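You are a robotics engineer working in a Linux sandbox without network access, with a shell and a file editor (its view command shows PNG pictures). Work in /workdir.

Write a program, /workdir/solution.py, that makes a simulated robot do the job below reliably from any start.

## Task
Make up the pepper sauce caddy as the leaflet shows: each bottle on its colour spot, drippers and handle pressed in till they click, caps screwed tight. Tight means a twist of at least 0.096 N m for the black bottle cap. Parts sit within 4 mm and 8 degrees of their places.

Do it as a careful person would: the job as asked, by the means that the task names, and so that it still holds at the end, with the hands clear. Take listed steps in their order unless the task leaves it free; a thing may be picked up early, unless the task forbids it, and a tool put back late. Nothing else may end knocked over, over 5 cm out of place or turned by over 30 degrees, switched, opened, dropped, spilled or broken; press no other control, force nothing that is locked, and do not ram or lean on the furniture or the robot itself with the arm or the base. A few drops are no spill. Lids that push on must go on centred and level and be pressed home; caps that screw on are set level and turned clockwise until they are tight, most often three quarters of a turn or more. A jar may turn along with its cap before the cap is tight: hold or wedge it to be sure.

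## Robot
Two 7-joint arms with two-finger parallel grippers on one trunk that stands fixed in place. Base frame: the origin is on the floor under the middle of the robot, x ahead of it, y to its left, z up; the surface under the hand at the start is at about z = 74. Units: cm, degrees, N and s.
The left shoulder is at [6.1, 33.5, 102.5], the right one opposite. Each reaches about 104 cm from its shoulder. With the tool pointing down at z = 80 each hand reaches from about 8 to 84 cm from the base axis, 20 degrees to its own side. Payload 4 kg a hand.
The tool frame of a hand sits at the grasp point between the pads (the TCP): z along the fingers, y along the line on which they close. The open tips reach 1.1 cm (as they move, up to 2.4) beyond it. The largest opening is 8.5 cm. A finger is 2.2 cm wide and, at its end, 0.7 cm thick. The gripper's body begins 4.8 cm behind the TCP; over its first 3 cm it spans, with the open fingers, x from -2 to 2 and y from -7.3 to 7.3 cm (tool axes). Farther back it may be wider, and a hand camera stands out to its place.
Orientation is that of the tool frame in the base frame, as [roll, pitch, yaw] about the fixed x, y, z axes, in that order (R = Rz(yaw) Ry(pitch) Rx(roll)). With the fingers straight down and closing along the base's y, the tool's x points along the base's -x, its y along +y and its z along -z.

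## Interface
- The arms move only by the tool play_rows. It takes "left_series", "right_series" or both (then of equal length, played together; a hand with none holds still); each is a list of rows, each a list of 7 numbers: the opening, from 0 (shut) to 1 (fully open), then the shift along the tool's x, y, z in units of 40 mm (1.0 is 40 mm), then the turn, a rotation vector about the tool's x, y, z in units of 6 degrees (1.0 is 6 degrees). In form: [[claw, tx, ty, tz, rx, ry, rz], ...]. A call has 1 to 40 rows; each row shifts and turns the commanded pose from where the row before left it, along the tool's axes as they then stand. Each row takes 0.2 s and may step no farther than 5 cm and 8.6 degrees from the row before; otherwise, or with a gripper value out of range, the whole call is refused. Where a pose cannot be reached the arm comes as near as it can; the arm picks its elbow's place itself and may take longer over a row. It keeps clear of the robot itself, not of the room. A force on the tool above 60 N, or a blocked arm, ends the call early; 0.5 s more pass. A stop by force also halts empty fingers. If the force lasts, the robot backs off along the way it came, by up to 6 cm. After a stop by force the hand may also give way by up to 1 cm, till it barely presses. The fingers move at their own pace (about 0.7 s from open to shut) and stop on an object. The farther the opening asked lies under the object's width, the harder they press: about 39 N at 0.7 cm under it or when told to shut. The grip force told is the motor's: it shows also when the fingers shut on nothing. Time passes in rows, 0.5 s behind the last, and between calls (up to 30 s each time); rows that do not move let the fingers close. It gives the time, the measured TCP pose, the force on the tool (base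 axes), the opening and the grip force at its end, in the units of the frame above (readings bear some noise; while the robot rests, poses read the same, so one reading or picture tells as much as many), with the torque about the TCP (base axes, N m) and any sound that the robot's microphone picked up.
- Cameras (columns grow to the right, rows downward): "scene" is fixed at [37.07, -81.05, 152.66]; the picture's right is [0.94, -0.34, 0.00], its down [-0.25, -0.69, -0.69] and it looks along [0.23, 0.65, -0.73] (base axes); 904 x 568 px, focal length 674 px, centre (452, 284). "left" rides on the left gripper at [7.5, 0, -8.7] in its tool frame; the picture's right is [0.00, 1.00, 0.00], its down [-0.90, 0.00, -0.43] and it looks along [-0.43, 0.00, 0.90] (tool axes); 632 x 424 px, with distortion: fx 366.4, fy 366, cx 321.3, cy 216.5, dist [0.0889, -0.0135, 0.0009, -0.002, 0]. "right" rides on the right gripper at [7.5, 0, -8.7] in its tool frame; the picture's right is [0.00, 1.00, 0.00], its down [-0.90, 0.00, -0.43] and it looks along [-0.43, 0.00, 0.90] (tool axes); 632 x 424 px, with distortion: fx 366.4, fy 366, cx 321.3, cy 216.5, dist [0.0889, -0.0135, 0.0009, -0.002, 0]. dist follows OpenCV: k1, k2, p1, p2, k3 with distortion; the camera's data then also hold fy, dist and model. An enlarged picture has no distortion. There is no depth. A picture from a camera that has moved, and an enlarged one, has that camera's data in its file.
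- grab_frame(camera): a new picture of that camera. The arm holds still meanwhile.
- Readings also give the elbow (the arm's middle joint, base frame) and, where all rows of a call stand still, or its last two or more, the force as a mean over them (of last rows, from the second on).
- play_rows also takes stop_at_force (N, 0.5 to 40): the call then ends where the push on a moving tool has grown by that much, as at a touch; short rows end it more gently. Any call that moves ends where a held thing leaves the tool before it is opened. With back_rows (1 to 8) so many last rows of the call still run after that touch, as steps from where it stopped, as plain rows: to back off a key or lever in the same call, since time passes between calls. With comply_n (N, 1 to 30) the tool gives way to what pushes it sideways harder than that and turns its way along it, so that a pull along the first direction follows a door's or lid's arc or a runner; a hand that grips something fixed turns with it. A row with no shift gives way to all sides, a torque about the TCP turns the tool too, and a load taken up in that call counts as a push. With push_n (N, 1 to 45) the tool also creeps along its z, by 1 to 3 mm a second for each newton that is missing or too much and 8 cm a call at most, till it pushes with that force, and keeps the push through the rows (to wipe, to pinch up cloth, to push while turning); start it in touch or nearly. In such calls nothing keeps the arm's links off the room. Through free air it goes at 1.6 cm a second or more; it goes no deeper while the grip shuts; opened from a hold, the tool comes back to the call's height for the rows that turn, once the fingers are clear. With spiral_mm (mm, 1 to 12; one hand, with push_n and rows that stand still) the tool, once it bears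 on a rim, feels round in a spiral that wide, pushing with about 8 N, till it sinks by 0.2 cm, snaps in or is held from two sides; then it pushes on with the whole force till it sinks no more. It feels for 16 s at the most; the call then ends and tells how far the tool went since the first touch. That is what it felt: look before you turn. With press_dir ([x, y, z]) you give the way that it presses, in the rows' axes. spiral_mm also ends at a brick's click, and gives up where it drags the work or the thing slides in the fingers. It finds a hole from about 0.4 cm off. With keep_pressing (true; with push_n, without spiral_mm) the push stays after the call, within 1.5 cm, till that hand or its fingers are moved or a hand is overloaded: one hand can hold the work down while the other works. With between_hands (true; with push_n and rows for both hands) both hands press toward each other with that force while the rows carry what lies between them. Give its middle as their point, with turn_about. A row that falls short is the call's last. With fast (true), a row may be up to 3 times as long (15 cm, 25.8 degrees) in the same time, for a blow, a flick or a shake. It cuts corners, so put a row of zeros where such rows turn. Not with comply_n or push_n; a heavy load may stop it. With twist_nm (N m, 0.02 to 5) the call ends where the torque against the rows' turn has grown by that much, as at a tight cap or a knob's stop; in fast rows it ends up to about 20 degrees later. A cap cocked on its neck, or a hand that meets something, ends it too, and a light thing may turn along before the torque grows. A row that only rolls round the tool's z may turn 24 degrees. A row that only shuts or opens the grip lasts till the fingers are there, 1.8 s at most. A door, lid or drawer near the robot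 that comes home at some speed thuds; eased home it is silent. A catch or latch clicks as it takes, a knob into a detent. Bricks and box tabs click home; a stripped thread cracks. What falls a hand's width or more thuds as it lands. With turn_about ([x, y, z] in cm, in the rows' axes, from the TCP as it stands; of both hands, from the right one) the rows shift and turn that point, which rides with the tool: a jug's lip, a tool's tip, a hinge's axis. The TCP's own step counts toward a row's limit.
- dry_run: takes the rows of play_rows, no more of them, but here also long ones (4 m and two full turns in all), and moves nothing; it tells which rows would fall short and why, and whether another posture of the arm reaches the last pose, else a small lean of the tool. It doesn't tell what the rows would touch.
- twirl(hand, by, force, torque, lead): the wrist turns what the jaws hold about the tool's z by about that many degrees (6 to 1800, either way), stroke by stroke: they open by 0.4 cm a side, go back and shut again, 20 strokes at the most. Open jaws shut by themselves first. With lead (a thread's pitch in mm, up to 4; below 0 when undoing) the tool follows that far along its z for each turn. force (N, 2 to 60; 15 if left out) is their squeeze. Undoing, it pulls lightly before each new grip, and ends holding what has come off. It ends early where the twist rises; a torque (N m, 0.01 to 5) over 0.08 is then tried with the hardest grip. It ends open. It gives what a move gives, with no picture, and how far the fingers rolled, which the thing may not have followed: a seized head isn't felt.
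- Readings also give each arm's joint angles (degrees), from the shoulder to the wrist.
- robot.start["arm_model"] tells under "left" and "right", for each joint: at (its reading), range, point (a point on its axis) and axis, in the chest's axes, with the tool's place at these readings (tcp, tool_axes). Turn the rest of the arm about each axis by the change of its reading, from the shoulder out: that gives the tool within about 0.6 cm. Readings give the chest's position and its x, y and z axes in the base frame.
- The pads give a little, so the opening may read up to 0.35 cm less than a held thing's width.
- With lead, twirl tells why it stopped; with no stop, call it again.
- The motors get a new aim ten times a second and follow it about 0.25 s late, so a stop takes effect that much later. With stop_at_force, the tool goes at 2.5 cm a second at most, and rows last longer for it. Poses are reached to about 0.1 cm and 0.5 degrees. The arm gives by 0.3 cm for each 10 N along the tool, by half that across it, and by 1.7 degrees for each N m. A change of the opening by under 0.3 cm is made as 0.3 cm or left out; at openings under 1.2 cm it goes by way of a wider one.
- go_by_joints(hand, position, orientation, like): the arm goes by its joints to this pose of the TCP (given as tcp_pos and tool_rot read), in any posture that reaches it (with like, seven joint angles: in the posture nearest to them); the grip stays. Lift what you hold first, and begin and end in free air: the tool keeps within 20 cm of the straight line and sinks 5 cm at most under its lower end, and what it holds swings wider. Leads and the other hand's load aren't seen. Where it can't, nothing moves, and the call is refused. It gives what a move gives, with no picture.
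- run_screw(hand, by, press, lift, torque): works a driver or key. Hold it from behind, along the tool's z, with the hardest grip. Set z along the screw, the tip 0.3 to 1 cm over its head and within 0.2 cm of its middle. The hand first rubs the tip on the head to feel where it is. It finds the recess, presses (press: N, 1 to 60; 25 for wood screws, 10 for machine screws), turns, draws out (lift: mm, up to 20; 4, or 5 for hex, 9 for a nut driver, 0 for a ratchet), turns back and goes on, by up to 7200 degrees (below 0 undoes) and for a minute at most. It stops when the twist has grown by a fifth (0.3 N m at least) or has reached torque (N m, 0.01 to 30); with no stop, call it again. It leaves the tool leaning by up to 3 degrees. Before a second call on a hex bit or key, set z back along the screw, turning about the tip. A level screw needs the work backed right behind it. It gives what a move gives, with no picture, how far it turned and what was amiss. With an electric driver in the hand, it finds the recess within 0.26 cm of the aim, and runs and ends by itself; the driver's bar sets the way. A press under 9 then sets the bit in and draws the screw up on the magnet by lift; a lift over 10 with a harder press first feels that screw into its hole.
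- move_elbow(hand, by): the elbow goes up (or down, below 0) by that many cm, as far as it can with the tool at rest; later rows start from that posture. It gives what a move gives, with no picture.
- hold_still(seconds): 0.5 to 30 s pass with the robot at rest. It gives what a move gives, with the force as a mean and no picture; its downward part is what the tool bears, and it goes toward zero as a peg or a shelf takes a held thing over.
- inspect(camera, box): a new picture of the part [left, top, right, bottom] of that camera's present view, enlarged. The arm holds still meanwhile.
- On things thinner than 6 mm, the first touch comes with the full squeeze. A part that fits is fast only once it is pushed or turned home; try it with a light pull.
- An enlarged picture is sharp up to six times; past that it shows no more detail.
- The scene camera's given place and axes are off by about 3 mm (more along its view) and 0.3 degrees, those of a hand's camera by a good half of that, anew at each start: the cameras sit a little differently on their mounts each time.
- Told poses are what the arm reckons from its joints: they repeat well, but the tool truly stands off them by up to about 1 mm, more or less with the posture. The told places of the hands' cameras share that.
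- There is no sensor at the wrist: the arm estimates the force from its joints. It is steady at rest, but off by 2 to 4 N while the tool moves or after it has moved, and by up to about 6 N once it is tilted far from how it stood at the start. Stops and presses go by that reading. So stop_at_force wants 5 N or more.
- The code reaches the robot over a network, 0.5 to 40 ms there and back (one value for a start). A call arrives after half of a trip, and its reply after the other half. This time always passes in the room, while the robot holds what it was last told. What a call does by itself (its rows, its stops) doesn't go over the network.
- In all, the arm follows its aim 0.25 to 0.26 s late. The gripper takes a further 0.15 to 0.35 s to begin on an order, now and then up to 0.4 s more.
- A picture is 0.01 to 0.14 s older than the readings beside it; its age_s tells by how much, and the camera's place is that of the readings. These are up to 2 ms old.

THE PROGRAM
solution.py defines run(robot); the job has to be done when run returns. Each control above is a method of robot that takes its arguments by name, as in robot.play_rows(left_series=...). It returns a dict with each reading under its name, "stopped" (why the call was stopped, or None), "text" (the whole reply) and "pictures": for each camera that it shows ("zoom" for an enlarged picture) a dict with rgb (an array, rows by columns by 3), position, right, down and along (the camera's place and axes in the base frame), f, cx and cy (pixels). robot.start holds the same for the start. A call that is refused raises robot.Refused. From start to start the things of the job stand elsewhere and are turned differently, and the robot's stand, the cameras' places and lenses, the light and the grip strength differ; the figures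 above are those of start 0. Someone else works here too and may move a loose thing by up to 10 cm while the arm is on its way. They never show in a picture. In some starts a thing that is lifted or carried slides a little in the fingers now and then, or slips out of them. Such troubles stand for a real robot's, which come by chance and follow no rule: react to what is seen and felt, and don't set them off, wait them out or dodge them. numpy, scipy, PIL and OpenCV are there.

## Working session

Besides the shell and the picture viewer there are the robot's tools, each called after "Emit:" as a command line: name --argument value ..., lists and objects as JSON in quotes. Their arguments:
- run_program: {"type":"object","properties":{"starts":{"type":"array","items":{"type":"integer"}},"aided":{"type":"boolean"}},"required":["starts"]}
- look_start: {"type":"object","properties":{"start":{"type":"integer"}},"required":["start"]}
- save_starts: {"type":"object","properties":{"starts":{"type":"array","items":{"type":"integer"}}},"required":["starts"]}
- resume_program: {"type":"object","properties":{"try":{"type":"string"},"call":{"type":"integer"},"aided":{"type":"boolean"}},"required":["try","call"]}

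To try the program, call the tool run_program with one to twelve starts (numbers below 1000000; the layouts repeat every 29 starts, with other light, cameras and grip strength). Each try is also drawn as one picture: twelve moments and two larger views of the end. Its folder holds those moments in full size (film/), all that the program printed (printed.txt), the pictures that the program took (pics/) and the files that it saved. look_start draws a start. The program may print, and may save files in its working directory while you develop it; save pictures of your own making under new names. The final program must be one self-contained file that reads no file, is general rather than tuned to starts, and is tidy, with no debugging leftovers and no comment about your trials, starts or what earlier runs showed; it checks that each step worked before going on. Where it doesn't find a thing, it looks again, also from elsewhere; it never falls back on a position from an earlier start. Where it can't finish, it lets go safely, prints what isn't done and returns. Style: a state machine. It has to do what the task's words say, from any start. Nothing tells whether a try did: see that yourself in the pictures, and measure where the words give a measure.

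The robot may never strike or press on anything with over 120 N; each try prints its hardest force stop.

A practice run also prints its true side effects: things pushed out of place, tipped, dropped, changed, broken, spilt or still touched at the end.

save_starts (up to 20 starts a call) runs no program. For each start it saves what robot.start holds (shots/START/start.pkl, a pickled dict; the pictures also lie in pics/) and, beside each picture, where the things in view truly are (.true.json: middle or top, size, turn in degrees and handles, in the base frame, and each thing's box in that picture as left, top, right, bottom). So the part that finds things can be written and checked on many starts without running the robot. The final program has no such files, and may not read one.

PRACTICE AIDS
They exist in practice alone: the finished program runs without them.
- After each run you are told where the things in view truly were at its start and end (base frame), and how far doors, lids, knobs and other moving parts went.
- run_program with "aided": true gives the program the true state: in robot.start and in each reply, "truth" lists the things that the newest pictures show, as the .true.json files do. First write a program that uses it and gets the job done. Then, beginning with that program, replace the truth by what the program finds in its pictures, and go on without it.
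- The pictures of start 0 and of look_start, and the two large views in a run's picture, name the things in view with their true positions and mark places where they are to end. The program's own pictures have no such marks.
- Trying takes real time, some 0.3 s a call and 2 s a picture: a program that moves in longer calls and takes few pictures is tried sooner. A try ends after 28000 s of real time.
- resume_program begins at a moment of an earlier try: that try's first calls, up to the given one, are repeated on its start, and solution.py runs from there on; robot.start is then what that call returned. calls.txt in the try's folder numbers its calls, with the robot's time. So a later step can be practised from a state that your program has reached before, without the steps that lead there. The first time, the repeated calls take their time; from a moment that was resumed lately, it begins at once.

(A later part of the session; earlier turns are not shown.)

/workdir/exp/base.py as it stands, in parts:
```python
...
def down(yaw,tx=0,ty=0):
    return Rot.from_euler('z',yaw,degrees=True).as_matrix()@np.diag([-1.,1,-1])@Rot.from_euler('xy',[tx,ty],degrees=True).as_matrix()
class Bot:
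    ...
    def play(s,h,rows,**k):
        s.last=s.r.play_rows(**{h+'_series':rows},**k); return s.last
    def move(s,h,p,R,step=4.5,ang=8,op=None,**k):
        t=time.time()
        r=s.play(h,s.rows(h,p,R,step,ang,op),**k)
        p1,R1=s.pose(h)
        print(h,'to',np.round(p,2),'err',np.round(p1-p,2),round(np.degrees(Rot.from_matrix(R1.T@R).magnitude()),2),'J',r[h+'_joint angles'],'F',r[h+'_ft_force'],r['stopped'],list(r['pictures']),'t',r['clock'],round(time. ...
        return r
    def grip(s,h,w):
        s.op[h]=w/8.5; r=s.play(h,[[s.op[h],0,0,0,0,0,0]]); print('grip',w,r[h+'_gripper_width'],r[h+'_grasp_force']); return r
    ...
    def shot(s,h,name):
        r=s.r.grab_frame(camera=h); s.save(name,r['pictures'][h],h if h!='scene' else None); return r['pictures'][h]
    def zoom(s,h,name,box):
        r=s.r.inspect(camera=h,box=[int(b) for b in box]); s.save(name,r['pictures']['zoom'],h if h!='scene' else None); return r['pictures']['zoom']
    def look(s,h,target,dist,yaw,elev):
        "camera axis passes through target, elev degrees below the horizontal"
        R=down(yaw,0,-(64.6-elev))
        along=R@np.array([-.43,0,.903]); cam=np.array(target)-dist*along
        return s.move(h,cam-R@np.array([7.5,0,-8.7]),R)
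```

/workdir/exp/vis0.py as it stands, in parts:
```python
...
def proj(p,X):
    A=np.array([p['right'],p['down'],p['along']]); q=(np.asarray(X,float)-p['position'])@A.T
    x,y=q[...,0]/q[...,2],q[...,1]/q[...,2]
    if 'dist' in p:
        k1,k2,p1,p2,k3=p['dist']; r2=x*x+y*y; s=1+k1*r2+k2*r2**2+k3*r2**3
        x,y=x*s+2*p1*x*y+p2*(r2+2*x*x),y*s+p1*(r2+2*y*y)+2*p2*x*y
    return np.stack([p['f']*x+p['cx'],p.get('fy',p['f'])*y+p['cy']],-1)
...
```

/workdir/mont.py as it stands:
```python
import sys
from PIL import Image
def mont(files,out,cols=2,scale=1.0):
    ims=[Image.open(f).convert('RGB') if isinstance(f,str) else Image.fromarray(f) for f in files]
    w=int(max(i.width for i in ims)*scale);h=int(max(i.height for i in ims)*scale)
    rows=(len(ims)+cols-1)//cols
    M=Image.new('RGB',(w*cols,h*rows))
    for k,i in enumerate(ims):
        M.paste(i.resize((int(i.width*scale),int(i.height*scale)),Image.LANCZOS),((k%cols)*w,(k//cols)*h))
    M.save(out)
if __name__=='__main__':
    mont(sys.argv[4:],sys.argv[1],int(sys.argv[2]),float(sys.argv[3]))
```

View /workdir/tmp/a.png

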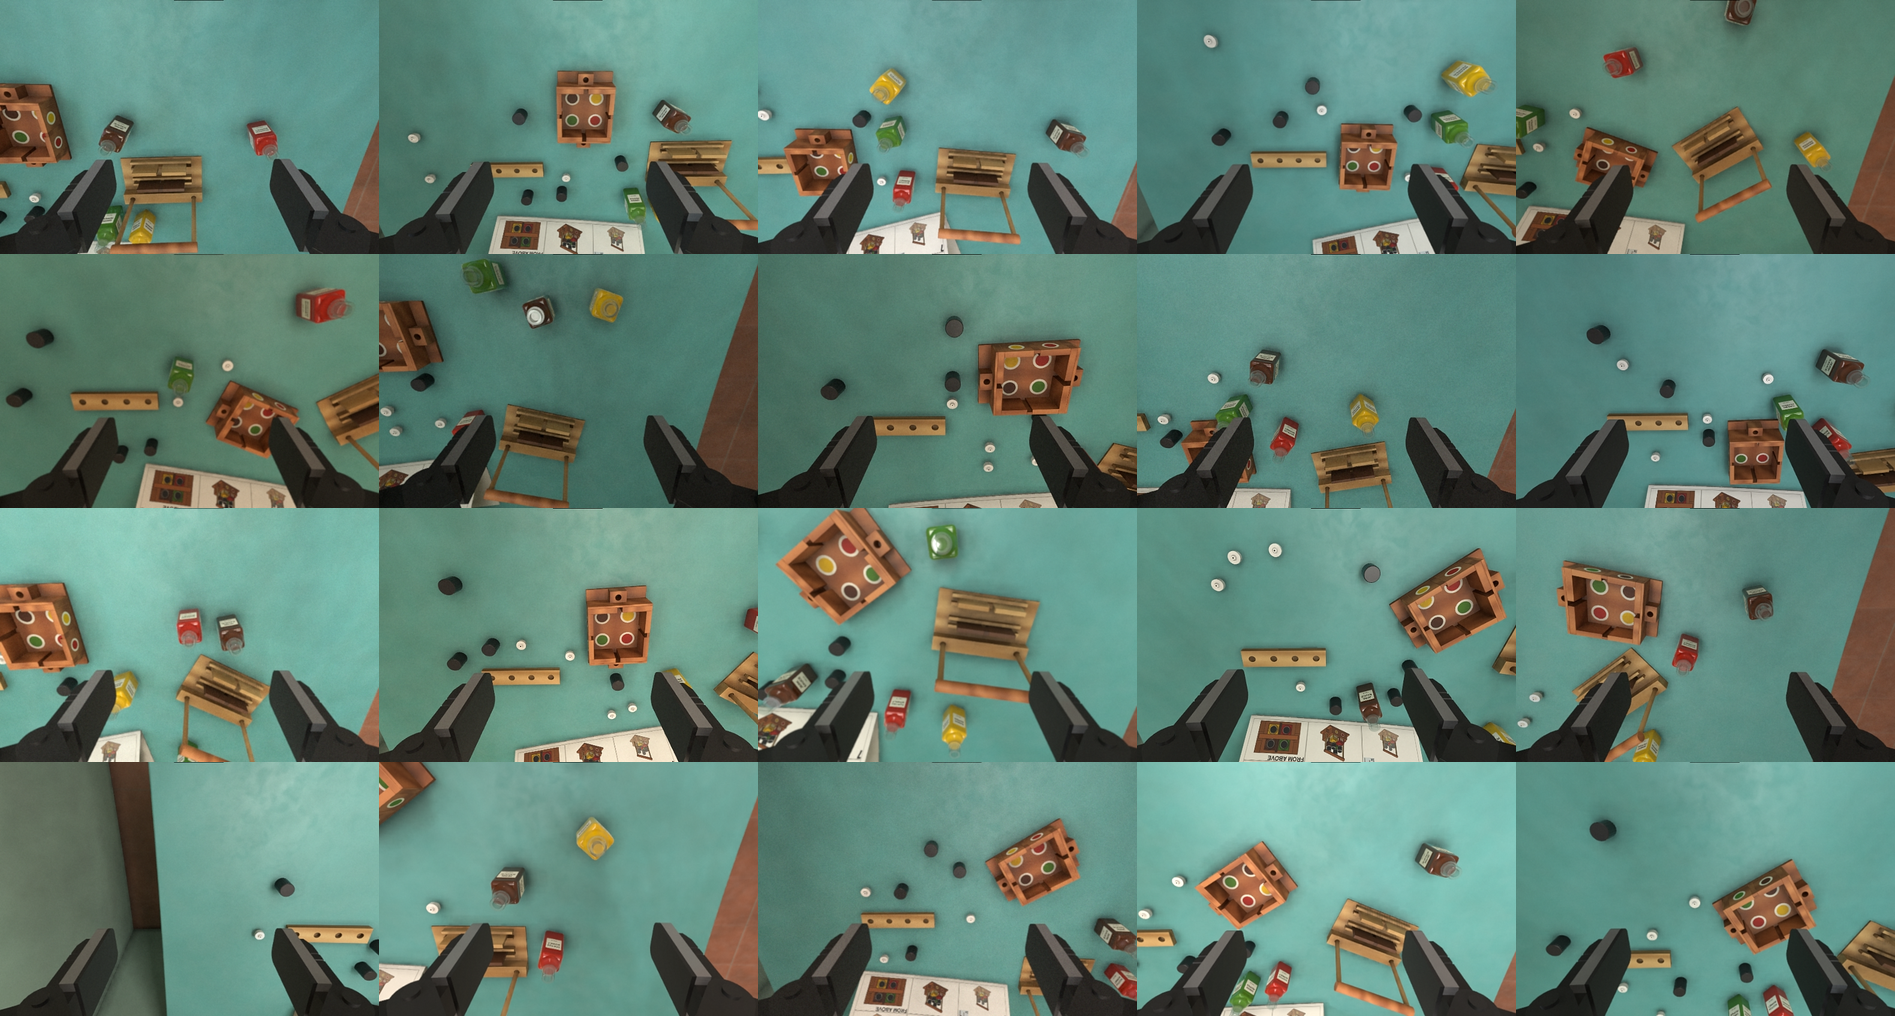

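```bash
cd /workdir; mkdir -p src; cat > src/a_geom.py <<'E'
import itertools

import cv2
import numpy as np
from scipy.spatial.transform import Rotation

# ----------------------------------------------------------------------------
# Frames (cm, degrees; poses are 4 x 4 matrices)
# ----------------------------------------------------------------------------

X, Y, Z = np.eye(3)


def frame(position=(0, 0, 0), rotation=np.eye(3)):
    pose = np.eye(4)
    pose[:3, :3], pose[:3, 3] = rotation, position
    return pose


def shift(x=0.0, y=0.0, z=0.0):
    return frame((x, y, z))


def turn(x=0.0, y=0.0, z=0.0):
    """The turn by a rotation vector given in degrees."""
    return frame(rotation=cv2.Rodrigues(np.radians([x, y, z], dtype=float))[0])


def nudge(six):
    return shift(*six[:3]) @ turn(*six[3:])


def inverse(pose):
    return frame(-pose[:3, :3].T @ pose[:3, 3], pose[:3, :3].T)


def apply(pose, points):
    return np.asarray(points, float) @ pose[:3, :3].T + pose[:3, 3]


def rotation_vector(pose):
    return Rotation.from_matrix(pose[:3, :3]).as_rotvec(degrees=True)


def heading(pose):
    return float(np.degrees(np.arctan2(pose[1, 0], pose[0, 0])))


def lean(pose):
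    """The angle between a frame's z axis and the vertical."""
    return float(np.degrees(np.arccos(min(1.0, abs(pose[2, 2])))))


def wrap(angle, period=360.0):
    return (angle + period / 2) % period - period / 2


def norm(vectors):
    return np.linalg.norm(vectors, axis=-1)


def unit(vectors):
    return vectors / np.maximum(norm(vectors), 1e-9)[..., None]


def apart(a, b):
    """The level distance between two poses."""
    return float(norm(a[:2, 3] - b[:2, 3]))


def mirrored(*values):
    return itertools.product(*[(-v, v) for v in values])
E
cat > src/b_fit.py <<'E'


# ----------------------------------------------------------------------------
# Shapes, pictures, and the fit of a shape's edges to pictures
# ----------------------------------------------------------------------------

class Shape:
    """A rigid thing: the edges that show in a picture and the solids that hide them."""

    def __init__(self, spacing):
        self.spacing = spacing
        self.points, self.tangents = np.zeros((0, 3)), np.zeros((0, 3))
        self.rods, self.boxes, self.drums = [], [], []

    def _add(self, points, tangents):
        self.points = np.vstack([self.points, points])
        self.tangents = np.vstack([self.tangents, np.broadcast_to(tangents, points.shape)])

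    def _along(self, a, b):
        count = max(1, int(norm(b - a) / self.spacing))
        return a + np.outer((np.arange(count) + 1) / (count + 1), b - a)

    def line(self, *corners):
        corners = np.array(corners, float)
        for a, b in zip(corners, corners[1:]):
            self._add(self._along(a, b), unit(b - a))

    def ring(self, centre, radius, u=X, v=Y):
        count = max(12, int(2 * np.pi * radius / self.spacing))
        angles = np.linspace(0, 2 * np.pi, count, endpoint=False)[:, None]
        self._add(centre + radius * (np.cos(angles) * u + np.sin(angles) * v),
                  np.cos(angles) * v - np.sin(angles) * u)

    def rod(self, a, b, radius):
        """The two outlines of a cylinder, which depend on where it is seen from."""
        a, b = np.array(a, float), np.array(b, float)
        self.rods.append((self._along(a, b), unit(b - a), radius))

    def box(self, a, b):
        self.boxes.append((np.minimum(a, b), np.maximum(a, b)))

    def drum(self, radius, bottom, top):
        self.drums.append((radius, bottom, top))

    def edges(self, eye):
        points, tangents = [self.points], [self.tangents]
        for axis_points, axis, radius in self.rods:
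            across = eye - axis_points[0]
            across -= axis * (across @ axis)
            cosine = min(0.99, radius / max(norm(across), 1e-6))
            for side in (-1, 1):
                sideways = side * np.sqrt(1 - cosine ** 2) * np.cross(axis, unit(across))
                points.append(axis_points + radius * (cosine * unit(across) + sideways))
                tangents.append(np.broadcast_to(axis, axis_points.shape))
        return np.vstack(points), np.vstack(tangents)

    def hides(self, points, eye, grow=-0.02):
        """Which of the points the solids hide from the eye (all in the shape's frame)."""
        ray = eye - points
        ray = np.where(np.abs(ray) < 1e-9, 1e-9, ray)
        hidden = np.zeros(len(points), bool)
        for low, high in self.boxes:
            a, b = (low - grow - points) / ray, (high + grow - points) / ray
            enter, leave = np.minimum(a, b).max(1), np.maximum(a, b).min(1)
            hidden |= np.maximum(enter, 0) < np.minimum(leave, 1)
        for radius, bottom, top in self.drums:
            a, b = (bottom - grow - points[:, 2]) / ray[:, 2], (top + grow - points[:, 2]) / ray[:, 2]
            enter, leave = np.maximum(np.minimum(a, b), 0), np.minimum(np.maximum(a, b), 1)
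            nearest = -(points[:, :2] * ray[:, :2]).sum(1) / (ray[:, :2] ** 2).sum(1)
            nearest = np.minimum(np.maximum(nearest, enter), leave)
            hidden |= (enter < leave) & (norm(points[:, :2] + nearest[:, None] * ray[:, :2]) < radius + grow)
        return hidden


class View:
    """A picture with its camera's pose (x right, y down, z along) and what stands in the way."""

    def __init__(self, picture, mount=np.eye(4)):
        axes = np.array([picture[k] for k in ("right", "down", "along")], float).T
        self.told = frame(picture["position"], Rotation.from_matrix(axes).as_matrix())
        self.pose = self.told @ mount
        self.rgb = picture["rgb"].astype(np.float32)
        self.focal = np.array([picture["f"], picture.get("fy", picture["f"])], float)
        self.centre = np.array([picture["cx"], picture["cy"]], float) - 0.5
        self.distortion = picture.get("dist")
        self.size = np.array(self.rgb.shape[1::-1])
        self.blockers = []

    @property
    def eye(self):
        return self.pose[:3, 3]

    def project(self, points):
        local = (points - self.eye) @ self.pose[:3, :3]
        xy = np.clip(local[..., :2] / np.maximum(local[..., 2:], 1e-3), -1.6, 1.6)
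        if self.distortion is not None:
            k1, k2, p1, p2, k3 = self.distortion
            x, y, r2 = xy[..., 0], xy[..., 1], np.minimum((xy ** 2).sum(-1), 2.0)
            gain = 1 + r2 * (k1 + r2 * (k2 + r2 * k3))
            xy = np.stack([x * gain + 2 * p1 * x * y + p2 * (r2 + 2 * x * x),
                           y * gain + p1 * (r2 + 2 * y * y) + 2 * p2 * x * y], -1)
        return xy * self.focal + self.centre

    def scale(self, point):
        """Pixels per cm at a point."""
        return self.focal[0] / max(1.0, (point - self.eye) @ self.pose[:3, 2])

    def inside(self, pixels, margin=2):
        return ((pixels >= margin) & (pixels < self.size - 1 - margin)).all(-1)

    def sees(self, points, margin=2):
        seen = self.inside(self.project(points), margin)
        for shape, pose, grow in self.blockers:
            back = inverse(pose)
            seen &= ~shape.hides(apply(back, points), apply(back, self.eye), grow)
        return seen

    def sample(self, pixels, image=None):
        flat = pixels.reshape(len(pixels), -1, 2).astype(np.float32)
        image = self.rgb if image is None else image
        values = cv2.remap(image, flat, None, cv2.INTER_LINEAR, borderMode=cv2.BORDER_REPLICATE)
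        return values.reshape(pixels.shape[:-1] + image.shape[2:])


class EdgeProbe:
    """How strong an edge is at each distance across a shape's expected edges in one picture."""

    STEPS = 24

    def __init__(self, view, shape, pose, span):
        eye = apply(inverse(pose), view.eye)
        local, tangents = shape.edges(eye)
        points = apply(pose, local)
        pixels = view.project(points)
        scale = view.scale(points.mean(0))
        along = (view.project(points + 0.01 * tangents @ pose[:3, :3].T) - pixels) / (0.01 * scale)
        keep = view.sees(points, 5) & ~shape.hides(local, eye) & (norm(along) > 0.2)
        self.view, self.local, self.pixels, self.keep = view, local[keep], pixels[keep], keep
        self.count = int(keep.sum())
        self.step = max(0.5, span * scale / self.STEPS)
        self.pixel = 1 / scale
        along = unit(along[keep])
        self.normal = along[:, ::-1] * [1, -1]
        if not self.count:
            return
        across = np.arange(-self.STEPS - 6, self.STEPS + 7) * self.step
        width = np.linspace(-1, 1, 7) * min(5.0, 0.25 * shape.spacing * scale)
        grid = (self.pixels[:, None, None] + across[:, None, None] * self.normal[:, None, None]
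                + width[:, None] * along[:, None, None])
        profile = view.sample(grid).mean(2)
        profile = cv2.GaussianBlur(profile, (9, 1), max(0.8, 1.0 / self.step))
        slope = norm(profile[:, 2:] - profile[:, :-2]) / (2 * min(self.step, 1.0))
        slope = slope[:, 4:-4] * 120 / (60 + profile[:, 5:-5].mean(2))
        left, middle, right = slope[:, :-2], slope[:, 1:-1], slope[:, 2:]
        is_peak = (middle >= left) & (middle > right)
        between = 0.5 * (left - right) / np.minimum(left + right - 2 * middle, -1e-6)
        self.places = (np.arange(-self.STEPS, self.STEPS + 1) + between * is_peak) * self.step * self.pixel
        self.strength = is_peak * middle ** 2 / (middle ** 2 + 5.0 ** 2)

    def offsets(self, pose):
        """How far (cm) the edges of the shape in this pose lie across from the probed ones."""
        return ((self.view.project(apply(pose, self.local)) - self.pixels) * self.normal).sum(1) * self.pixel


def fit_edges(views, shape, pose_of, spread, tolerance=0.03, start=None):
    """Fits pose_of(numbers) to the pictures; spread is the doubt about each number.

    Gives the numbers, the share of the edges that the pictures bear out, and the numbers' doubt."""
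    spread = np.array(spread, float)
    numbers = np.zeros(len(spread)) if start is None else np.array(start, float)
    trials = np.random.default_rng(0).normal(size=(1500, len(spread)))
    support, doubt = 0.0, spread
    for stage, span in enumerate((None, 6 * tolerance, 4 * tolerance)):
        pose = pose_of(numbers)
        moved = [pose_of(numbers + step) for step in np.diag(spread * 0.01)]
        if span is None:
            corners = shape.edges(10 * Z)[0]
            reach = np.sqrt(sum(norm(apply(m, corners) - apply(pose, corners)).mean() ** 2 for m in moved))
            span = max(8 * tolerance, 200 * reach)
        probes = [p for p in (EdgeProbe(v, shape, pose, span) for v in views) if p.count]
        if sum(p.count for p in probes) < 8:
            return numbers, 0.0, spread
        slopes = np.vstack([np.stack([p.offsets(m) * 100 for m in moved], 1) for p in probes])
        places, strength = np.vstack([p.places for p in probes]), np.vstack([p.strength for p in probes])
        sharp = np.concatenate([np.full(p.count, max(tolerance, 0.9 * p.pixel)) for p in probes])
        prior, change = numbers / spread, np.zeros(len(spread))
        if stage == 0:
            cell = np.concatenate([np.full(p.count, p.step * p.pixel) for p in probes])
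            rows = np.arange(len(cell))
            for size, blur in ((1.0, 3.0), (0.4, 1.8), (0.15, 1.2)):
                field = np.pad(cv2.GaussianBlur(strength, (13, 1), blur), ((0, 0), (1, 1)))
                guesses = change + size * trials * (np.arange(len(trials)) > 0)[:, None]
                columns = np.rint(guesses @ slopes.T / cell).astype(int) + EdgeProbe.STEPS + 1
                score = field[rows, np.clip(columns, 0, field.shape[1] - 1)].mean(1)
                change = guesses[np.argmax(score * np.exp(-0.01 * norm(prior + guesses) ** 2))]
        for widen in (2.5, 2.0, 1.5, 1.2, 1.0, 1.0):
            misses = places - (slopes @ change)[:, None]
            pull = strength * np.exp(-0.5 * (misses / (widen * sharp[:, None])) ** 2)
            best = np.arange(len(pull)), pull.argmax(1)
            weight = pull[best] / (1.5 * sharp) ** 2
            normal = slopes.T @ (slopes * weight[:, None]) + np.eye(len(spread))
            change = change + np.linalg.solve(normal, slopes.T @ (weight * misses[best]) - prior - change)
        numbers = numbers + change * spread
        support, doubt = float(pull[best].mean()), np.sqrt(np.diag(np.linalg.inv(normal))) * spread
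    return numbers, support, doubt
E
cat > exp/dims.py <<'E'
"offline: fit dimensions + pose + camera mount together"
import pickle
from scipy.optimize import least_squares
def load(f): return pickle.load(open(f,'rb'))
def draw(view,items,scale=1):
    im=np.ascontiguousarray(view.rgb.astype(np.uint8))
    if scale!=1: im=cv2.resize(im,None,fx=scale,fy=scale,interpolation=cv2.INTER_CUBIC)
    for shape,pose in items:
        eye=apply(inverse(pose),view.eye); l,_=shape.edges(eye); P=apply(pose,l)
        k=view.sees(P)&~shape.hides(l,eye)
        for u in (view.project(P[k])+.5)*scale-.5: cv2.circle(im,(int(u[0]*16),int(u[1]*16)),12,(255,0,255),-1,cv2.LINE_AA,4)
    return im
class FixedShape(Shape):
    "same number of samples whatever the dimensions"
    counts=[]; k=0
    def _along(s,a,b):
        C=FixedShape.counts
        if FixedShape.k>=len(C): C.append(max(1,int(norm(b-a)/s.spacing)))
        n=C[FixedShape.k]; FixedShape.k+=1
        return a+np.outer((np.arange(n)+1)/(n+1),b-a)
    def ring(s,centre,radius,u=X,v=Y):
        an=np.linspace(0,2*np.pi,36,endpoint=False)[:,None]
        s._add(centre+radius*(np.cos(an)*u+np.sin(an)*v),np.cos(an)*v-np.sin(an)*u)
def dimfit(views,build,dims,free,pose_fn,spans=(.3,.2,.12,.08,.08),mount=True,tol=.03,perview=0.0,sig={}):
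    "build(d,cls)->shape ; pose_fn(d,i)->pose ; mount params m0..m5"
    d=dict(dims); FixedShape.counts=[]
    free=list(free)
    if mount:
        for i in range(6): d.setdefault(f'm{i}',0.); free.append(f'm{i}'); sig={**sig,f'm{i}':.25}
    if perview:
        for j in range(len(views)):
            for i in range(3): d.setdefault(f'v{j}_{i}',0.); free.append(f'v{j}_{i}'); sig={**sig,f'v{j}_{i}':perview}
    d0=dict(d)
    def mk(d): FixedShape.k=0; return build(d,FixedShape)
    def setv(d):
        for j,v in enumerate(views):
            if 'm0' in d: v.pose=shift(*[d.get(f'v{j}_{i}',0) for i in range(3)])@v.told@nudge([d[f'm{i}'] for i in range(6)])
    for span in spans:
        setv(d); sh=mk(d); obs=[]
        for j,v in enumerate(views):
            p=EdgeProbe(v,sh,pose_fn(d,j),max(span,.2))
            pull=p.strength*np.exp(-.5*(p.places/(span/2))**2); b=np.arange(p.count),pull.argmax(1)
            obs.append((p,p.places[b],np.sqrt(p.strength[b])*(pull[b]>.05)))
        def res(x):
            e=dict(d); e.update(zip(free,x)); setv(e); sh=mk(e); out=[]
            for j,(v,(p,pl,w)) in enumerate(zip(views,obs)):
                T=pose_fn(e,j); l=sh.edges(apply(inverse(T),v.eye))[0][p.keep]
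                out.append(w*(((v.project(apply(T,l))-p.pixels)*p.normal).sum(1)*p.pixel-pl)/tol)
            return np.concatenate(out+[[(e[k]-(0 if k[0] in 'mv' and k[1].isdigit() else d0[k]))/sig.get(k,1.) for k in free]])
        r=least_squares(res,[d[k] for k in free],loss='cauchy',f_scale=.7,max_nfev=12,diff_step=None)
        d.update(zip(free,r.x)); 
    setv(d); rr=res(r.x); sd=np.sqrt(np.diag(np.linalg.pinv(r.jac.T@r.jac)))
    print('n',len(rr),'med',round(np.median(np.abs(rr[rr!=0]))*tol,4),' '.join(f'{k}={d[k]:.3f}({s:.3f})' for k,s in zip(free,sd) if not (k[0]=='v' and k[1].isdigit())))
    return d,mk(d)
E
cat > tmp/m2.py <<'E'
import sys; sys.path[:0]=['.']
from mont import mont
for f in ('src/a_geom.py','src/b_fit.py','exp/dims.py'): exec(open(f).read())
def caddy(d,cls=Shape):
    s=cls(0.4); H=d['H'];F=d['F'];I=d['I'];J=d['J'];g=d['g'];OX=d['OX'];OY=d['OY'];B=d['B'];S=d['S'];SW=d['SW']
    for a,b in mirrored(1,1):
        m=np.array([a,b,1])
        s.line(*(m*np.array([(d['GX'],0,H),(d['GX'],g,H),(I,g,H),(I,J,H),(g,J,H),(g,d['GY'],H),(0,d['GY'],H)])))
        s.line(*(m*np.array([(0,OY,H),(OX,OY,H),(OX,0,H)])))
        s.line(*(m*np.array([(OX,OY,F),(B,OY,F),(B,SW,F)])))
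        s.line(*(m*np.array([(OX,SW,S),(d['SB'],SW,S),(d['SB'],0,S)])))
        s.line(m*(I,g,H),m*(I,g,F)); s.line(m*(g,J,H),m*(g,J,F))
        s.line(m*(I,g,F),m*(I,J,F),m*(g,J,F))
        s.line(m*(0,OY,d['Z0']),m*(B,OY,d['Z0']))
        s.ring(m*(d['C'],d['C'],d['F2']),d['R1']); s.ring(m*(d['C'],d['C'],d['F2']),d['R2'])
        s.ring(m*(d['C'],OY+d['SO'],d['SZ']),d['R3'],X,Z); s.ring(m*(d['C'],OY+d['SO'],d['SZ']),d['R4'],X,Z)
        s.box(m*(I,g,0),m*(OX,OY,H)); s.box(m*(g,J,0),m*(OX,OY,H))
    for a in (-1,1):
        s.box((a*d['GX'],-OY,0),(a*OX,OY,H)); s.box((-OX,a*d['GY'],0),(OX,a*OY,H)); s.box((a*OX,-SW,0),(a*d['SB'],SW,S))
        s.ring((a*d['P'],0,S),d['RP'])
    s.box((-B,-OY,0),(B,OY,F))
    return s
if __name__=='__main__':
    D='runs/003_start0/'
    views=[View(load(D+f'c{i}z.pkl')) for i in (1,2,3,4)]
    d=dict(H=5.2,F=.6,F2=.62,I=4.95,J=4.95,g=.46,OX=6.42,OY=5.95,B=8.6,S=3.2,SW=1.6,SB=8.6,GX=6.03,GY=5.48,C=2.7,R1=1.62,R2=1.2,R3=1.3,R4=.95,SZ=2.9,SO=.02,P=7.4,RP=.56,Z0=0,x=51.1,y=-21.5,z=74,yaw=-168)
    pf=lambda d,j: shift(d['x'],d['y'],d['z'])@turn(z=d['yaw'])
    for v in views:
        import time;t=time.time()
        print(fit_edges([v],caddy(d),lambda n: shift(*n[:3])@pf(d,0)@turn(z=n[3]),[.3,.3,.3,1]),time.time()-t)
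    d,sh=dimfit(views,caddy,d,['x','y','z','yaw'],pf,spans=(.6,.4,.3,.2))
    d,sh=dimfit(views,caddy,d,[k for k in d if k!='H' and not k[0]=='m'],pf,perview=.03)
    mont([draw(v,[(sh,pf(d,0))],1.4) for v in views],'tmp/a.png',2)
E
python3 tmp/m2.py
```

```text
(array([-0.352623  , -0.13565194,  0.06828041, -0.35469624]), 0.6571077455250429, array([0.0067614 , 0.00359819, 0.01477609, 0.04530856])) 0.08019232749938965
(array([-0.34296419, -0.11478956,  0.18004224, -0.42772615]), 0.7576849065034825, array([0.00400909, 0.00373133, 0.01509536, 0.04292148])) 0.06931614875793457
(array([-0.27022506,  0.16425855, -0.04867727, -0.19115101]), 0.6013499864842212, array([0.00760403, 0.00621832, 0.01621695, 0.04842679])) 0.07139921188354492
(array([-0.10189073,  0.2191601 ,  0.07252734, -0.3288662 ]), 0.6785541661292894, array([0.00375913, 0.00595406, 0.01543338, 0.04063302])) 0.08028125762939453
n 3218 med 0.0223 x=51.043(0.002) y=-21.579(0.003) z=74.125(0.009) yaw=-168.462(0.123) m0=0.108(0.024) m1=0.339(0.017) m2=0.112(0.011) m3=0.099(0.033) m4=-0.274(0.050) m5=0.029(0.117)
n 3303 med 0.0042 F=0.824(0.049) F2=0.830(0.049) I=4.988(0.055) J=4.991(0.055) g=0.468(0.006) OX=6.437(0.071) OY=5.985(0.066) B=8.626(0.096) S=3.403(0.021) SW=1.598(0.019) SB=8.646(0.096) GX=6.037(0.067) GY=5.486(0.061) C=2.717(0.030) R1=1.620(0.018) R2=1.187(0.013) R3=1.276(0.015) R4=0.879(0.011) SZ=3.100(0.028) SO=0.044(0.005) P=7.452(0.082) RP=0.574(0.007) Z0=0.130(0.060) x=51.029(0.027) y=-21.597(0.032) z=73.905(0.087) yaw=-168.382(0.096) m0=0.078(0.036) m1=0.066(0.042) m2=0.059(0.286) m3=-0.389(0.029) m4=-0.242(0.043) m5=-0.035(0.089)
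```

View /workdir/tmp/a.png

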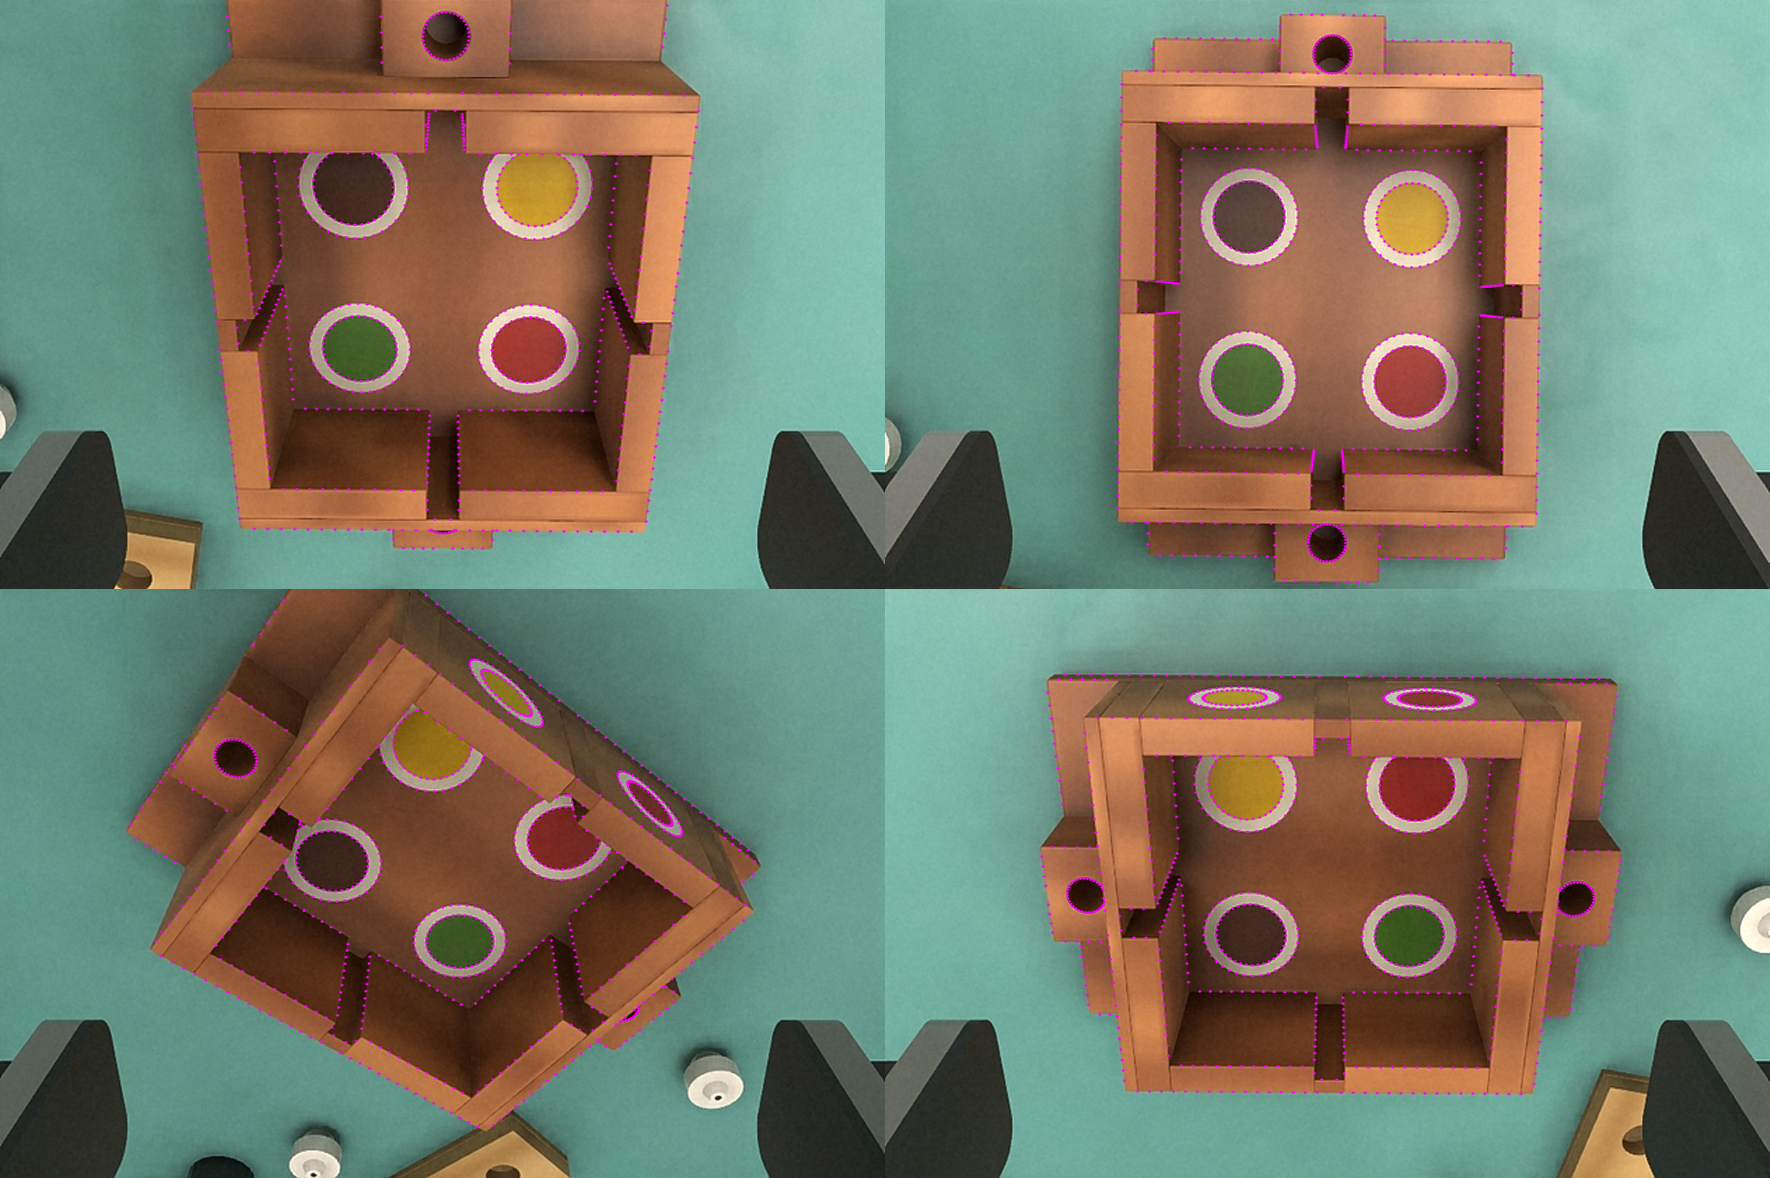

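```bash
cd /workdir; cat > exp/e2.py <<'E'
def run(robot):
    b=Bot(robot)
    def show(t,h): print(t,b.last[h+'_tcp_pos'],b.last[h+'_tool_rot'],b.last[h+'_ft_force'],b.last['clock'])
    b.move('right',[44,-36,108],down(-30))
    b.move('left',[50,10,105],down(20))
    b.last=robot.hold_still(seconds=1); show('still','left')
    b.play('left',[[1,0,0,0,0,0,0]]); show('zero','left')
    for i in range(3): b.move('left',[50,10,105],down(20))
    for i in range(4): b.play('left',[[1,0.005,0,0,0,0,0.02]]); show('0.2mm','left')
    b.zoom('left','fl0',[110,200,522,424])
    C=[64.3,-8.7,77]
    b.look('left',C,45,-10,55); b.zoom('left','c1z',[210,140,430,290])
    b.look('left',C,22,-10,55); b.zoom('left','c2z',[110,70,530,350])
    b.look('left',[55.7,44.5,85],35,60,50)
    b.look('left',[55.7,44.5,80],24,40,20); b.zoom('left','b1z',[170,110,470,320])
    b.look('left',[55.7,44.5,80],24,74,20); b.zoom('left','b2z',[170,110,470,320])
    b.look('left',[55.7,44.5,83],20,74,45); b.zoom('left','b3z',[200,130,440,300])
    b.look('left',[55.7,44.5,83],20,130,70); b.zoom('left','b4z',[200,130,440,300])
    b.move('left',[55,35,105],down(84))
    b.look('left',[68,26.2,80],32,84,45); b.zoom('left','r1z',[140,60,500,320])
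    b.look('left',[66,26.2,77],30,84,70); b.zoom('left','r2z',[160,100,480,320])
    b.look('left',[68,26.2,81],36,30,40); b.zoom('left','r3z',[140,60,500,340])
    b.look('left',[68,26.2,80],33,10,25); b.zoom('left','r4z',[140,60,500,340])
    b.move('left',[45,35,108],down(30))
    b.look('right',C,40,-20,60); b.zoom('right','c3z',[200,130,440,300])
    b.look('right',C,22,-20,60); b.zoom('right','c4z',[110,70,530,350])
    b.look('right',C,26,-110,65); b.zoom('right','c5z',[140,90,500,340])
    b.zoom('right','fr0',[110,200,522,424])
    b.look('right',[51.9,-18.8,75],17,-100,62); b.zoom('right','d1z',[270,180,370,250])
    b.look('right',[51.9,-18.8,75],22,-170,35); b.zoom('right','d2z',[270,180,370,250])
    b.look('right',[58.3,-41.5,76],22,-170,60); b.zoom('right','k1z',[260,170,380,260])
    b.look('right',[58.3,-41.5,76],22,-60,35); b.zoom('right','k2z',[260,170,380,260])
    b.move('right',[50,-22,100],down(-90),op=0.8/8.5)
    b.zoom('right','fr1',[170,200,470,424])
    b.look('left',[50,-22,108],48,-15,10); b.shot('left','g1')
    b.move('right',[50,-22,100],down(-15),op=0.8/8.5); b.shot('left','g2')
    b.grip('right',3.5); b.shot('left','g3'); b.zoom('right','fr2',[170,200,470,424])
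    b.move('left',[40,35,108],down(30))
    b.move('right',[58.6,-6,90],down(-91))
    b.move('right',[58.6,-6,79.2],down(-91)); b.grip('right',0)
    for i in range(2): b.move('right',[58.6,-6,80.2+i],down(-91),step=.3)
    print(robot.hold_still(seconds=1)['right_ft_force'])
    b.move('right',[56,-16,84],down(-91),step=1); b.shot('scene','s1')
    b.move('right',[58.6,-6,84],down(-50),step=1)
    b.move('right',[64,-8,84],down(-50),step=1)
    b.move('right',[64,-8,79.2],down(-50),step=.5,stop_at_force=8); b.grip('right',3.5); b.move('right',[64,-8,90],down(-50))
E
cat exp/base.py exp/e2.py > solution.py
```

```text
(no output)
```

Emit:
run_program --starts '[2]'

```text
start 2: the program ran to its end; ended at 92 s after 73 calls; force stops 0; side effects: none; picture: runs/004_start2/film.png
truly, at the start (base frame, cm): gift caddy middle [64.3, -8.7, 76.6], turned 179.0 degrees; long pale divider middle [63.3, 26.6, 76.6], turned -96.0 degrees; short dark divider middle [67.8, 26.2, 76.6], turned -96.0 degrees; red sauce bottle middle [69.5, 9.0, 79.6], turned -96.0 degrees; yellow sauce bottle middle [44.7, 8.3, 79.6], turned 136.0 degrees; green sauce bottle middle [54.7, 7.7, 79.6], turned 13.0 degrees; brown sauce bottle middle [55.7, 44.5, 79.6], turned -106.0 degrees; white dripper middle [69.9, 2.7, 75.0], turned 97.0 degrees; black bottle cap middle [58.3, -41.5, 75.6], turned -154.0 degrees; white dripper middle [38.4, -39.2, 75.0], turned 157.0 degrees; black bottle cap middle [52.6, 0.9, 75.6], turned -80.0 degrees; white dripper middle [77.0, -44.6, 75.0], turned 66.0 degrees; black bottle cap middle [54.0, -27.9, 75.6], turned -65.0 degrees; white dripper middle [51.9, -18.8, 75.0], turned -136.0 degrees; black bottle cap middle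 [46.5, -20.6, 75.6], turned 157.0 degrees; caddy handle middle [72.3, 25.7, 82.3], turned -96.0 degrees
truly, at the end (base frame, cm): gift caddy middle [70.1, -6.3, 76.6], turned -140.0 degrees; long pale divider middle [63.3, 26.6, 76.6], turned -96.0 degrees; short dark divider middle [67.8, 26.2, 76.6], turned -96.0 degrees; red sauce bottle middle [69.5, 9.0, 79.6], turned -96.0 degrees; yellow sauce bottle middle [44.7, 8.3, 79.6], turned 136.0 degrees; green sauce bottle middle [54.7, 7.7, 79.6], turned 13.0 degrees; brown sauce bottle middle [55.7, 44.5, 79.6], turned -106.0 degrees; white dripper middle [69.7, 2.7, 75.0], turned 87.0 degrees; black bottle cap middle [58.3, -41.5, 75.6], turned -154.0 degrees; white dripper middle [38.4, -39.2, 75.0], turned 157.0 degrees; black bottle cap middle [52.6, 0.9, 75.6], turned -80.0 degrees; white dripper middle [77.0, -44.6, 75.0], turned 66.0 degrees; black bottle cap middle [54.0, -27.9, 75.6], turned -65.0 degrees; white dripper middle [51.9, -18.8, 75.0], turned -136.0 degrees; black bottle cap middle [46.5, -20.6, 75.6], turned 157.0 degrees; caddy handle middle [72.3, 25.7, 82.3], turned -96.0 degrees
12.3, 46.3, 51.4] F [-0.4, -0.2, -0.7] None [] t 48.6 2.8
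right to [ 59.01 -17.55  83.74] err [0.07 0.06 0.08] 0.1 J [16.0, 70.2, 5.2, 30.6, -6.7, 108.8, -3.4] F [-2.1, -0.4, -2.3] None [] t 51.1 4.0
right to [ 61.11 -41.01  86.97] err [0.02 0.09 0.01] 0.14 J [-3.9, 45.5, 7.1, 71.4, -3.7, 67.9, 20.5] F [-0.8, -0.1, -0.5] None [] t 53.8 4.4
right to [ 54.69 -35.25  84.74] err [ 0.07 -0.17  0.01] 0.1 J [14.8, 34.8, 0.3, 109.1, 49.3, 38.7, 65.3] F [-0.4, 0.3, -0.9] None [] t 57.9 5.7
right to [ 50 -22 100] err [-0.05  0.02 -0.01] 0.28 J [4.2, 22.8, -14.3, 87.3, 6.0, 70.7, 70.8] F [-0.8, 0.4, -1.1] None [] t 59.7 2.6
left to [ 15.37 -12.72 117.36] err [ 7.17 11.43 -2.2 ] 16.75 J [-21.8, -41.0, -64.9, 99.5, -12.3, 64.1, 136.1] F [1.6, 1.5, -0.4] None [] t 62.3 3.8
right to [ 50 -22 100] err [-0.04 -0.07 -0.02] 0.37 J [-6.3, 24.7, -29.8, 87.3, 12.5, 71.1, 139.9] F [-0.7, -0.8, 0.2] None [] t 64.9 3.7
grip 3.5 3.48 0.1
left to [ 40  35 108] err [ 0.05 -0.14 -0.05] 0.22 J [-29.6, 5.8, -29.2, 95.0, 2.9, 80.0, 150.3] F [-0.5, 1.5, -2.7] None [] t 69.8 4.7
right to [58.6 -6.  90. ] err [ 0.04  0.03 -0.04] 0.41 J [22.8, 45.7, -8.9, 65.5, 6.9, 69.4, 57.2] F [1.1, 1.2, -1.3] None [] t 72.3 3.5
right to [58.6 -6.  79.2] err [-0.01 -0.09  0.45] 0.41 J [22.7, 52.7, -8.6, 71.7, 8.3, 56.5, 56.8] F [-1.5, -0.4, 9.4] None [] t 73.4 2.6
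grip 0 1.44 42.7
right to [58.6 -6.  80.2] err [-0.06 -0.05 -0.42] 0.1 J [22.8, 52.4, -8.5, 72.1, 8.2, 56.1, 56.4] F [1.6, -0.4, 3.9] None [] t 75.6 1.7
right to [58.6 -6.  81.2] err [-0.33  0.08 -0.25] 0.3 J [22.7, 51.2, -8.8, 72.3, 8.0, 57.0, 56.2] F [0.7, 0.6, -2.7] None [] t 78.1 5.9
[1.4, -0.8, -3.0]
right to [ 56 -16  84] err [ 0.03 -0.03  0.02] 0.42 J [13.4, 42.0, -8.9, 85.5, 7.5, 53.2, 64.8] F [0.5, 0.2, -3.2] None [] t 82.4 7.5
right to [58.6 -6.  84. ] err [ 0.05 -0.05  0.04] 0.22 J [17.7, 50.4, -18.9, 69.9, 16.4, 62.1, 92.0] F [1.0, -0.1, -2.1] None [] t 85.3 9.5
right to [64 -8 84] err [ 0.05 -0.02 -0.03] 0.25 J [15.3, 55.9, -18.9, 57.9, 16.6, 68.5, 97.4] F [0.1, 0.0, -2.7] None [] t 87.0 5.8
right to [64.  -8.  79.2] err [ 0.06 -0.01  0.63] 0.22 J [15.5, 58.7, -18.2, 60.1, 17.5, 63.7, 96.7] F [-0.5, 0.1, -1.5] stopped in row 10 (right hand): the force on the tool changed by as much as was asked; the commanded pose now lies on the row's line, as far along as the tool got [] t 89.9 9.7
grip 3.5 3.48 0.0
right to [64 -8 90] err [-0.13 -0.03 -0.03] 0.42 J [15.5, 52.5, -19.8, 53.6, 16.1, 76.1, 98.6] F [0.1, -0.4, 0.1] None [] t 92.2 2.6
```

```bash
cd /workdir; d=$(ls -d runs/* | tail -1); head -22 $d/printed.txt | cut -c1-170; cat > pm.py <<'E'
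import sys,pickle
from mont import mont
d=sys.argv[1]
mont([pickle.load(open(f'{d}/{n}.pkl','rb'))['rgb'] for n in sys.argv[5:]],sys.argv[2],int(sys.argv[3]),float(sys.argv[4]))
E
python3 pm.py $d tmp/a.png 3 1 b1z b2z b3z r1z r3z r4z g1 g2 g3;
```

```text
right to [ 44 -36 108] err [ 0.03 -0.01  0.07] 0.14 J [-24.1, 11.2, -23.9, 88.6, 4.5, 81.2, 149.8] F [0.1, -0.2, -0.3] None [] t 1.8 2.1
left to [ 50  10 105] err [-0.02  0.01  0.09] 0.3 J [16.5, 27.2, -18.5, 71.5, 8.4, 82.3, 125.7] F [-1.6, 1.1, -3.3] None [] t 3.8 2.5
still [49.98, 10.01, 105.08] [-179.8, 0.1, -159.9] [-1.6, 1.0, -3.3] 5.4
zero [49.93, 10.02, 104.98] [-179.8, 0.1, -159.9] [-1.2, 0.7, -3.2] 6.8
left to [ 50  10 105] err [0.05 0.01 0.03] 0.46 J [16.7, 27.8, -18.4, 70.6, 8.6, 83.4, 125.7] F [-1.4, -0.2, -2.4] None [] t 7.6 0.9
left to [ 50  10 105] err [-0.04 -0.01 -0.01] 0.46 J [16.4, 27.2, -18.7, 71.7, 8.5, 82.2, 126.2] F [-1.0, 0.6, -1.9] None [] t 8.3 1.0
left to [ 50  10 105] err [ 0.04 -0.01 -0.02] 0.24 J [16.5, 27.3, -18.5, 71.5, 8.5, 82.3, 125.7] F [-1.0, 0.4, -2.5] None [] t 9.0 1.0
0.2mm [50.04, 10.0, 104.98] [-179.8, 0.1, -159.9] [-0.9, 0.4, -2.4] 9.7
0.2mm [50.04, 10.0, 104.98] [-179.8, 0.1, -159.9] [-0.9, 0.4, -2.4] 10.5
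0.2mm [49.93, 9.96, 104.98] [-179.8, 0.1, -159.9] [0.2, 1.2, -2.0] 11.2
0.2mm [49.93, 9.97, 104.99] [-179.8, 0.1, -160.5] [0.2, 1.3, -2.0] 11.9
left to [ 47.55  -5.75 106.51] err [ 0.12 -0.1  -0.04] 0.66 J [33.6, 33.0, -24.8, 61.5, 20.3, 81.8, 133.9] F [-0.6, -0.2, -1.0] None [] t 13.2 2.2
left to [60.56 -8.04 87.68] err [-0.11 -0.09 -0.1 ] 0.18 J [31.1, 55.1, -20.5, 53.6, 23.7, 66.4, 139.8] F [1.2, 1.0, -1.9] None [] t 15.1 2.2
left to [ 49.16  33.17 105.26] err [ 0.11  0.04 -0.11] 0.14 J [7.4, 13.2, -2.2, 92.2, 15.0, 70.0, 105.9] F [-0.5, 0.6, -2.6] None [] t 18.6 4.3
left to [47.18 37.35 87.26] err [ 0.04  0.09 -0.04] 0.49 J [28.8, 27.0, 10.4, 139.8, 107.0, 34.4, 16.4] F [-1.8, 0.9, -0.6] None [] t 21.9 5.6
left to [52.64 33.81 87.26] err [-0.06 -0.07 -0.05] 0.24 J [29.8, 39.8, 5.2, 104.6, 50.6, 57.4, 44.0] F [0.1, 0.1, -0.6] None [] t 23.6 2.2
left to [54.55 40.49 91.45] err [ 0.02 -0.03  0.12] 0.58 J [-2.4, 29.2, -8.3, 97.4, 30.0, 53.0, 83.4] F [-1.6, -0.1, -2.5] None [] t 25.1 2.0
left to [55.84 44.34 92.42] err [-0.02  0.08  0.02] 0.32 J [-20.1, 32.3, -6.3, 86.1, -1.9, 59.7, 65.7] F [0.5, -0.9, -1.8] None [] t 27.2 2.8
left to [ 55  35 105] err [ 0.   -0.11  0.  ] 0.0 J [-12.8, 26.4, -17.3, 72.7, 7.6, 82.0, 92.1] F [0.2, 0.2, -2.3] None [] t 29.0 2.1
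left to [66.68 13.6  96.93] err [ 0.1   0.02 -0.1 ] 0.38 J [24.1, 57.3, -9.0, 31.8, 25.8, 98.6, 68.3] F [-0.8, -0.4, -4.1] None [] t 30.8 2.0
left to [65.62 22.57 95.82] err [0.01 0.04 0.03] 0.1 J [-1.7, 46.3, -20.9, 55.5, 9.8, 79.7, 81.2] F [0.1, 0.7, -3.5] None [] t 32.9 2.3
left to [53.13 17.62 99.33] err [-0.04  0.08 -0.02] 0.2 J [12.4, 21.9, -25.6, 97.4, 38.1, 57.8, 95.2] F [1.1, 0.1, 0.3] None [] t 35.8 3.3
```

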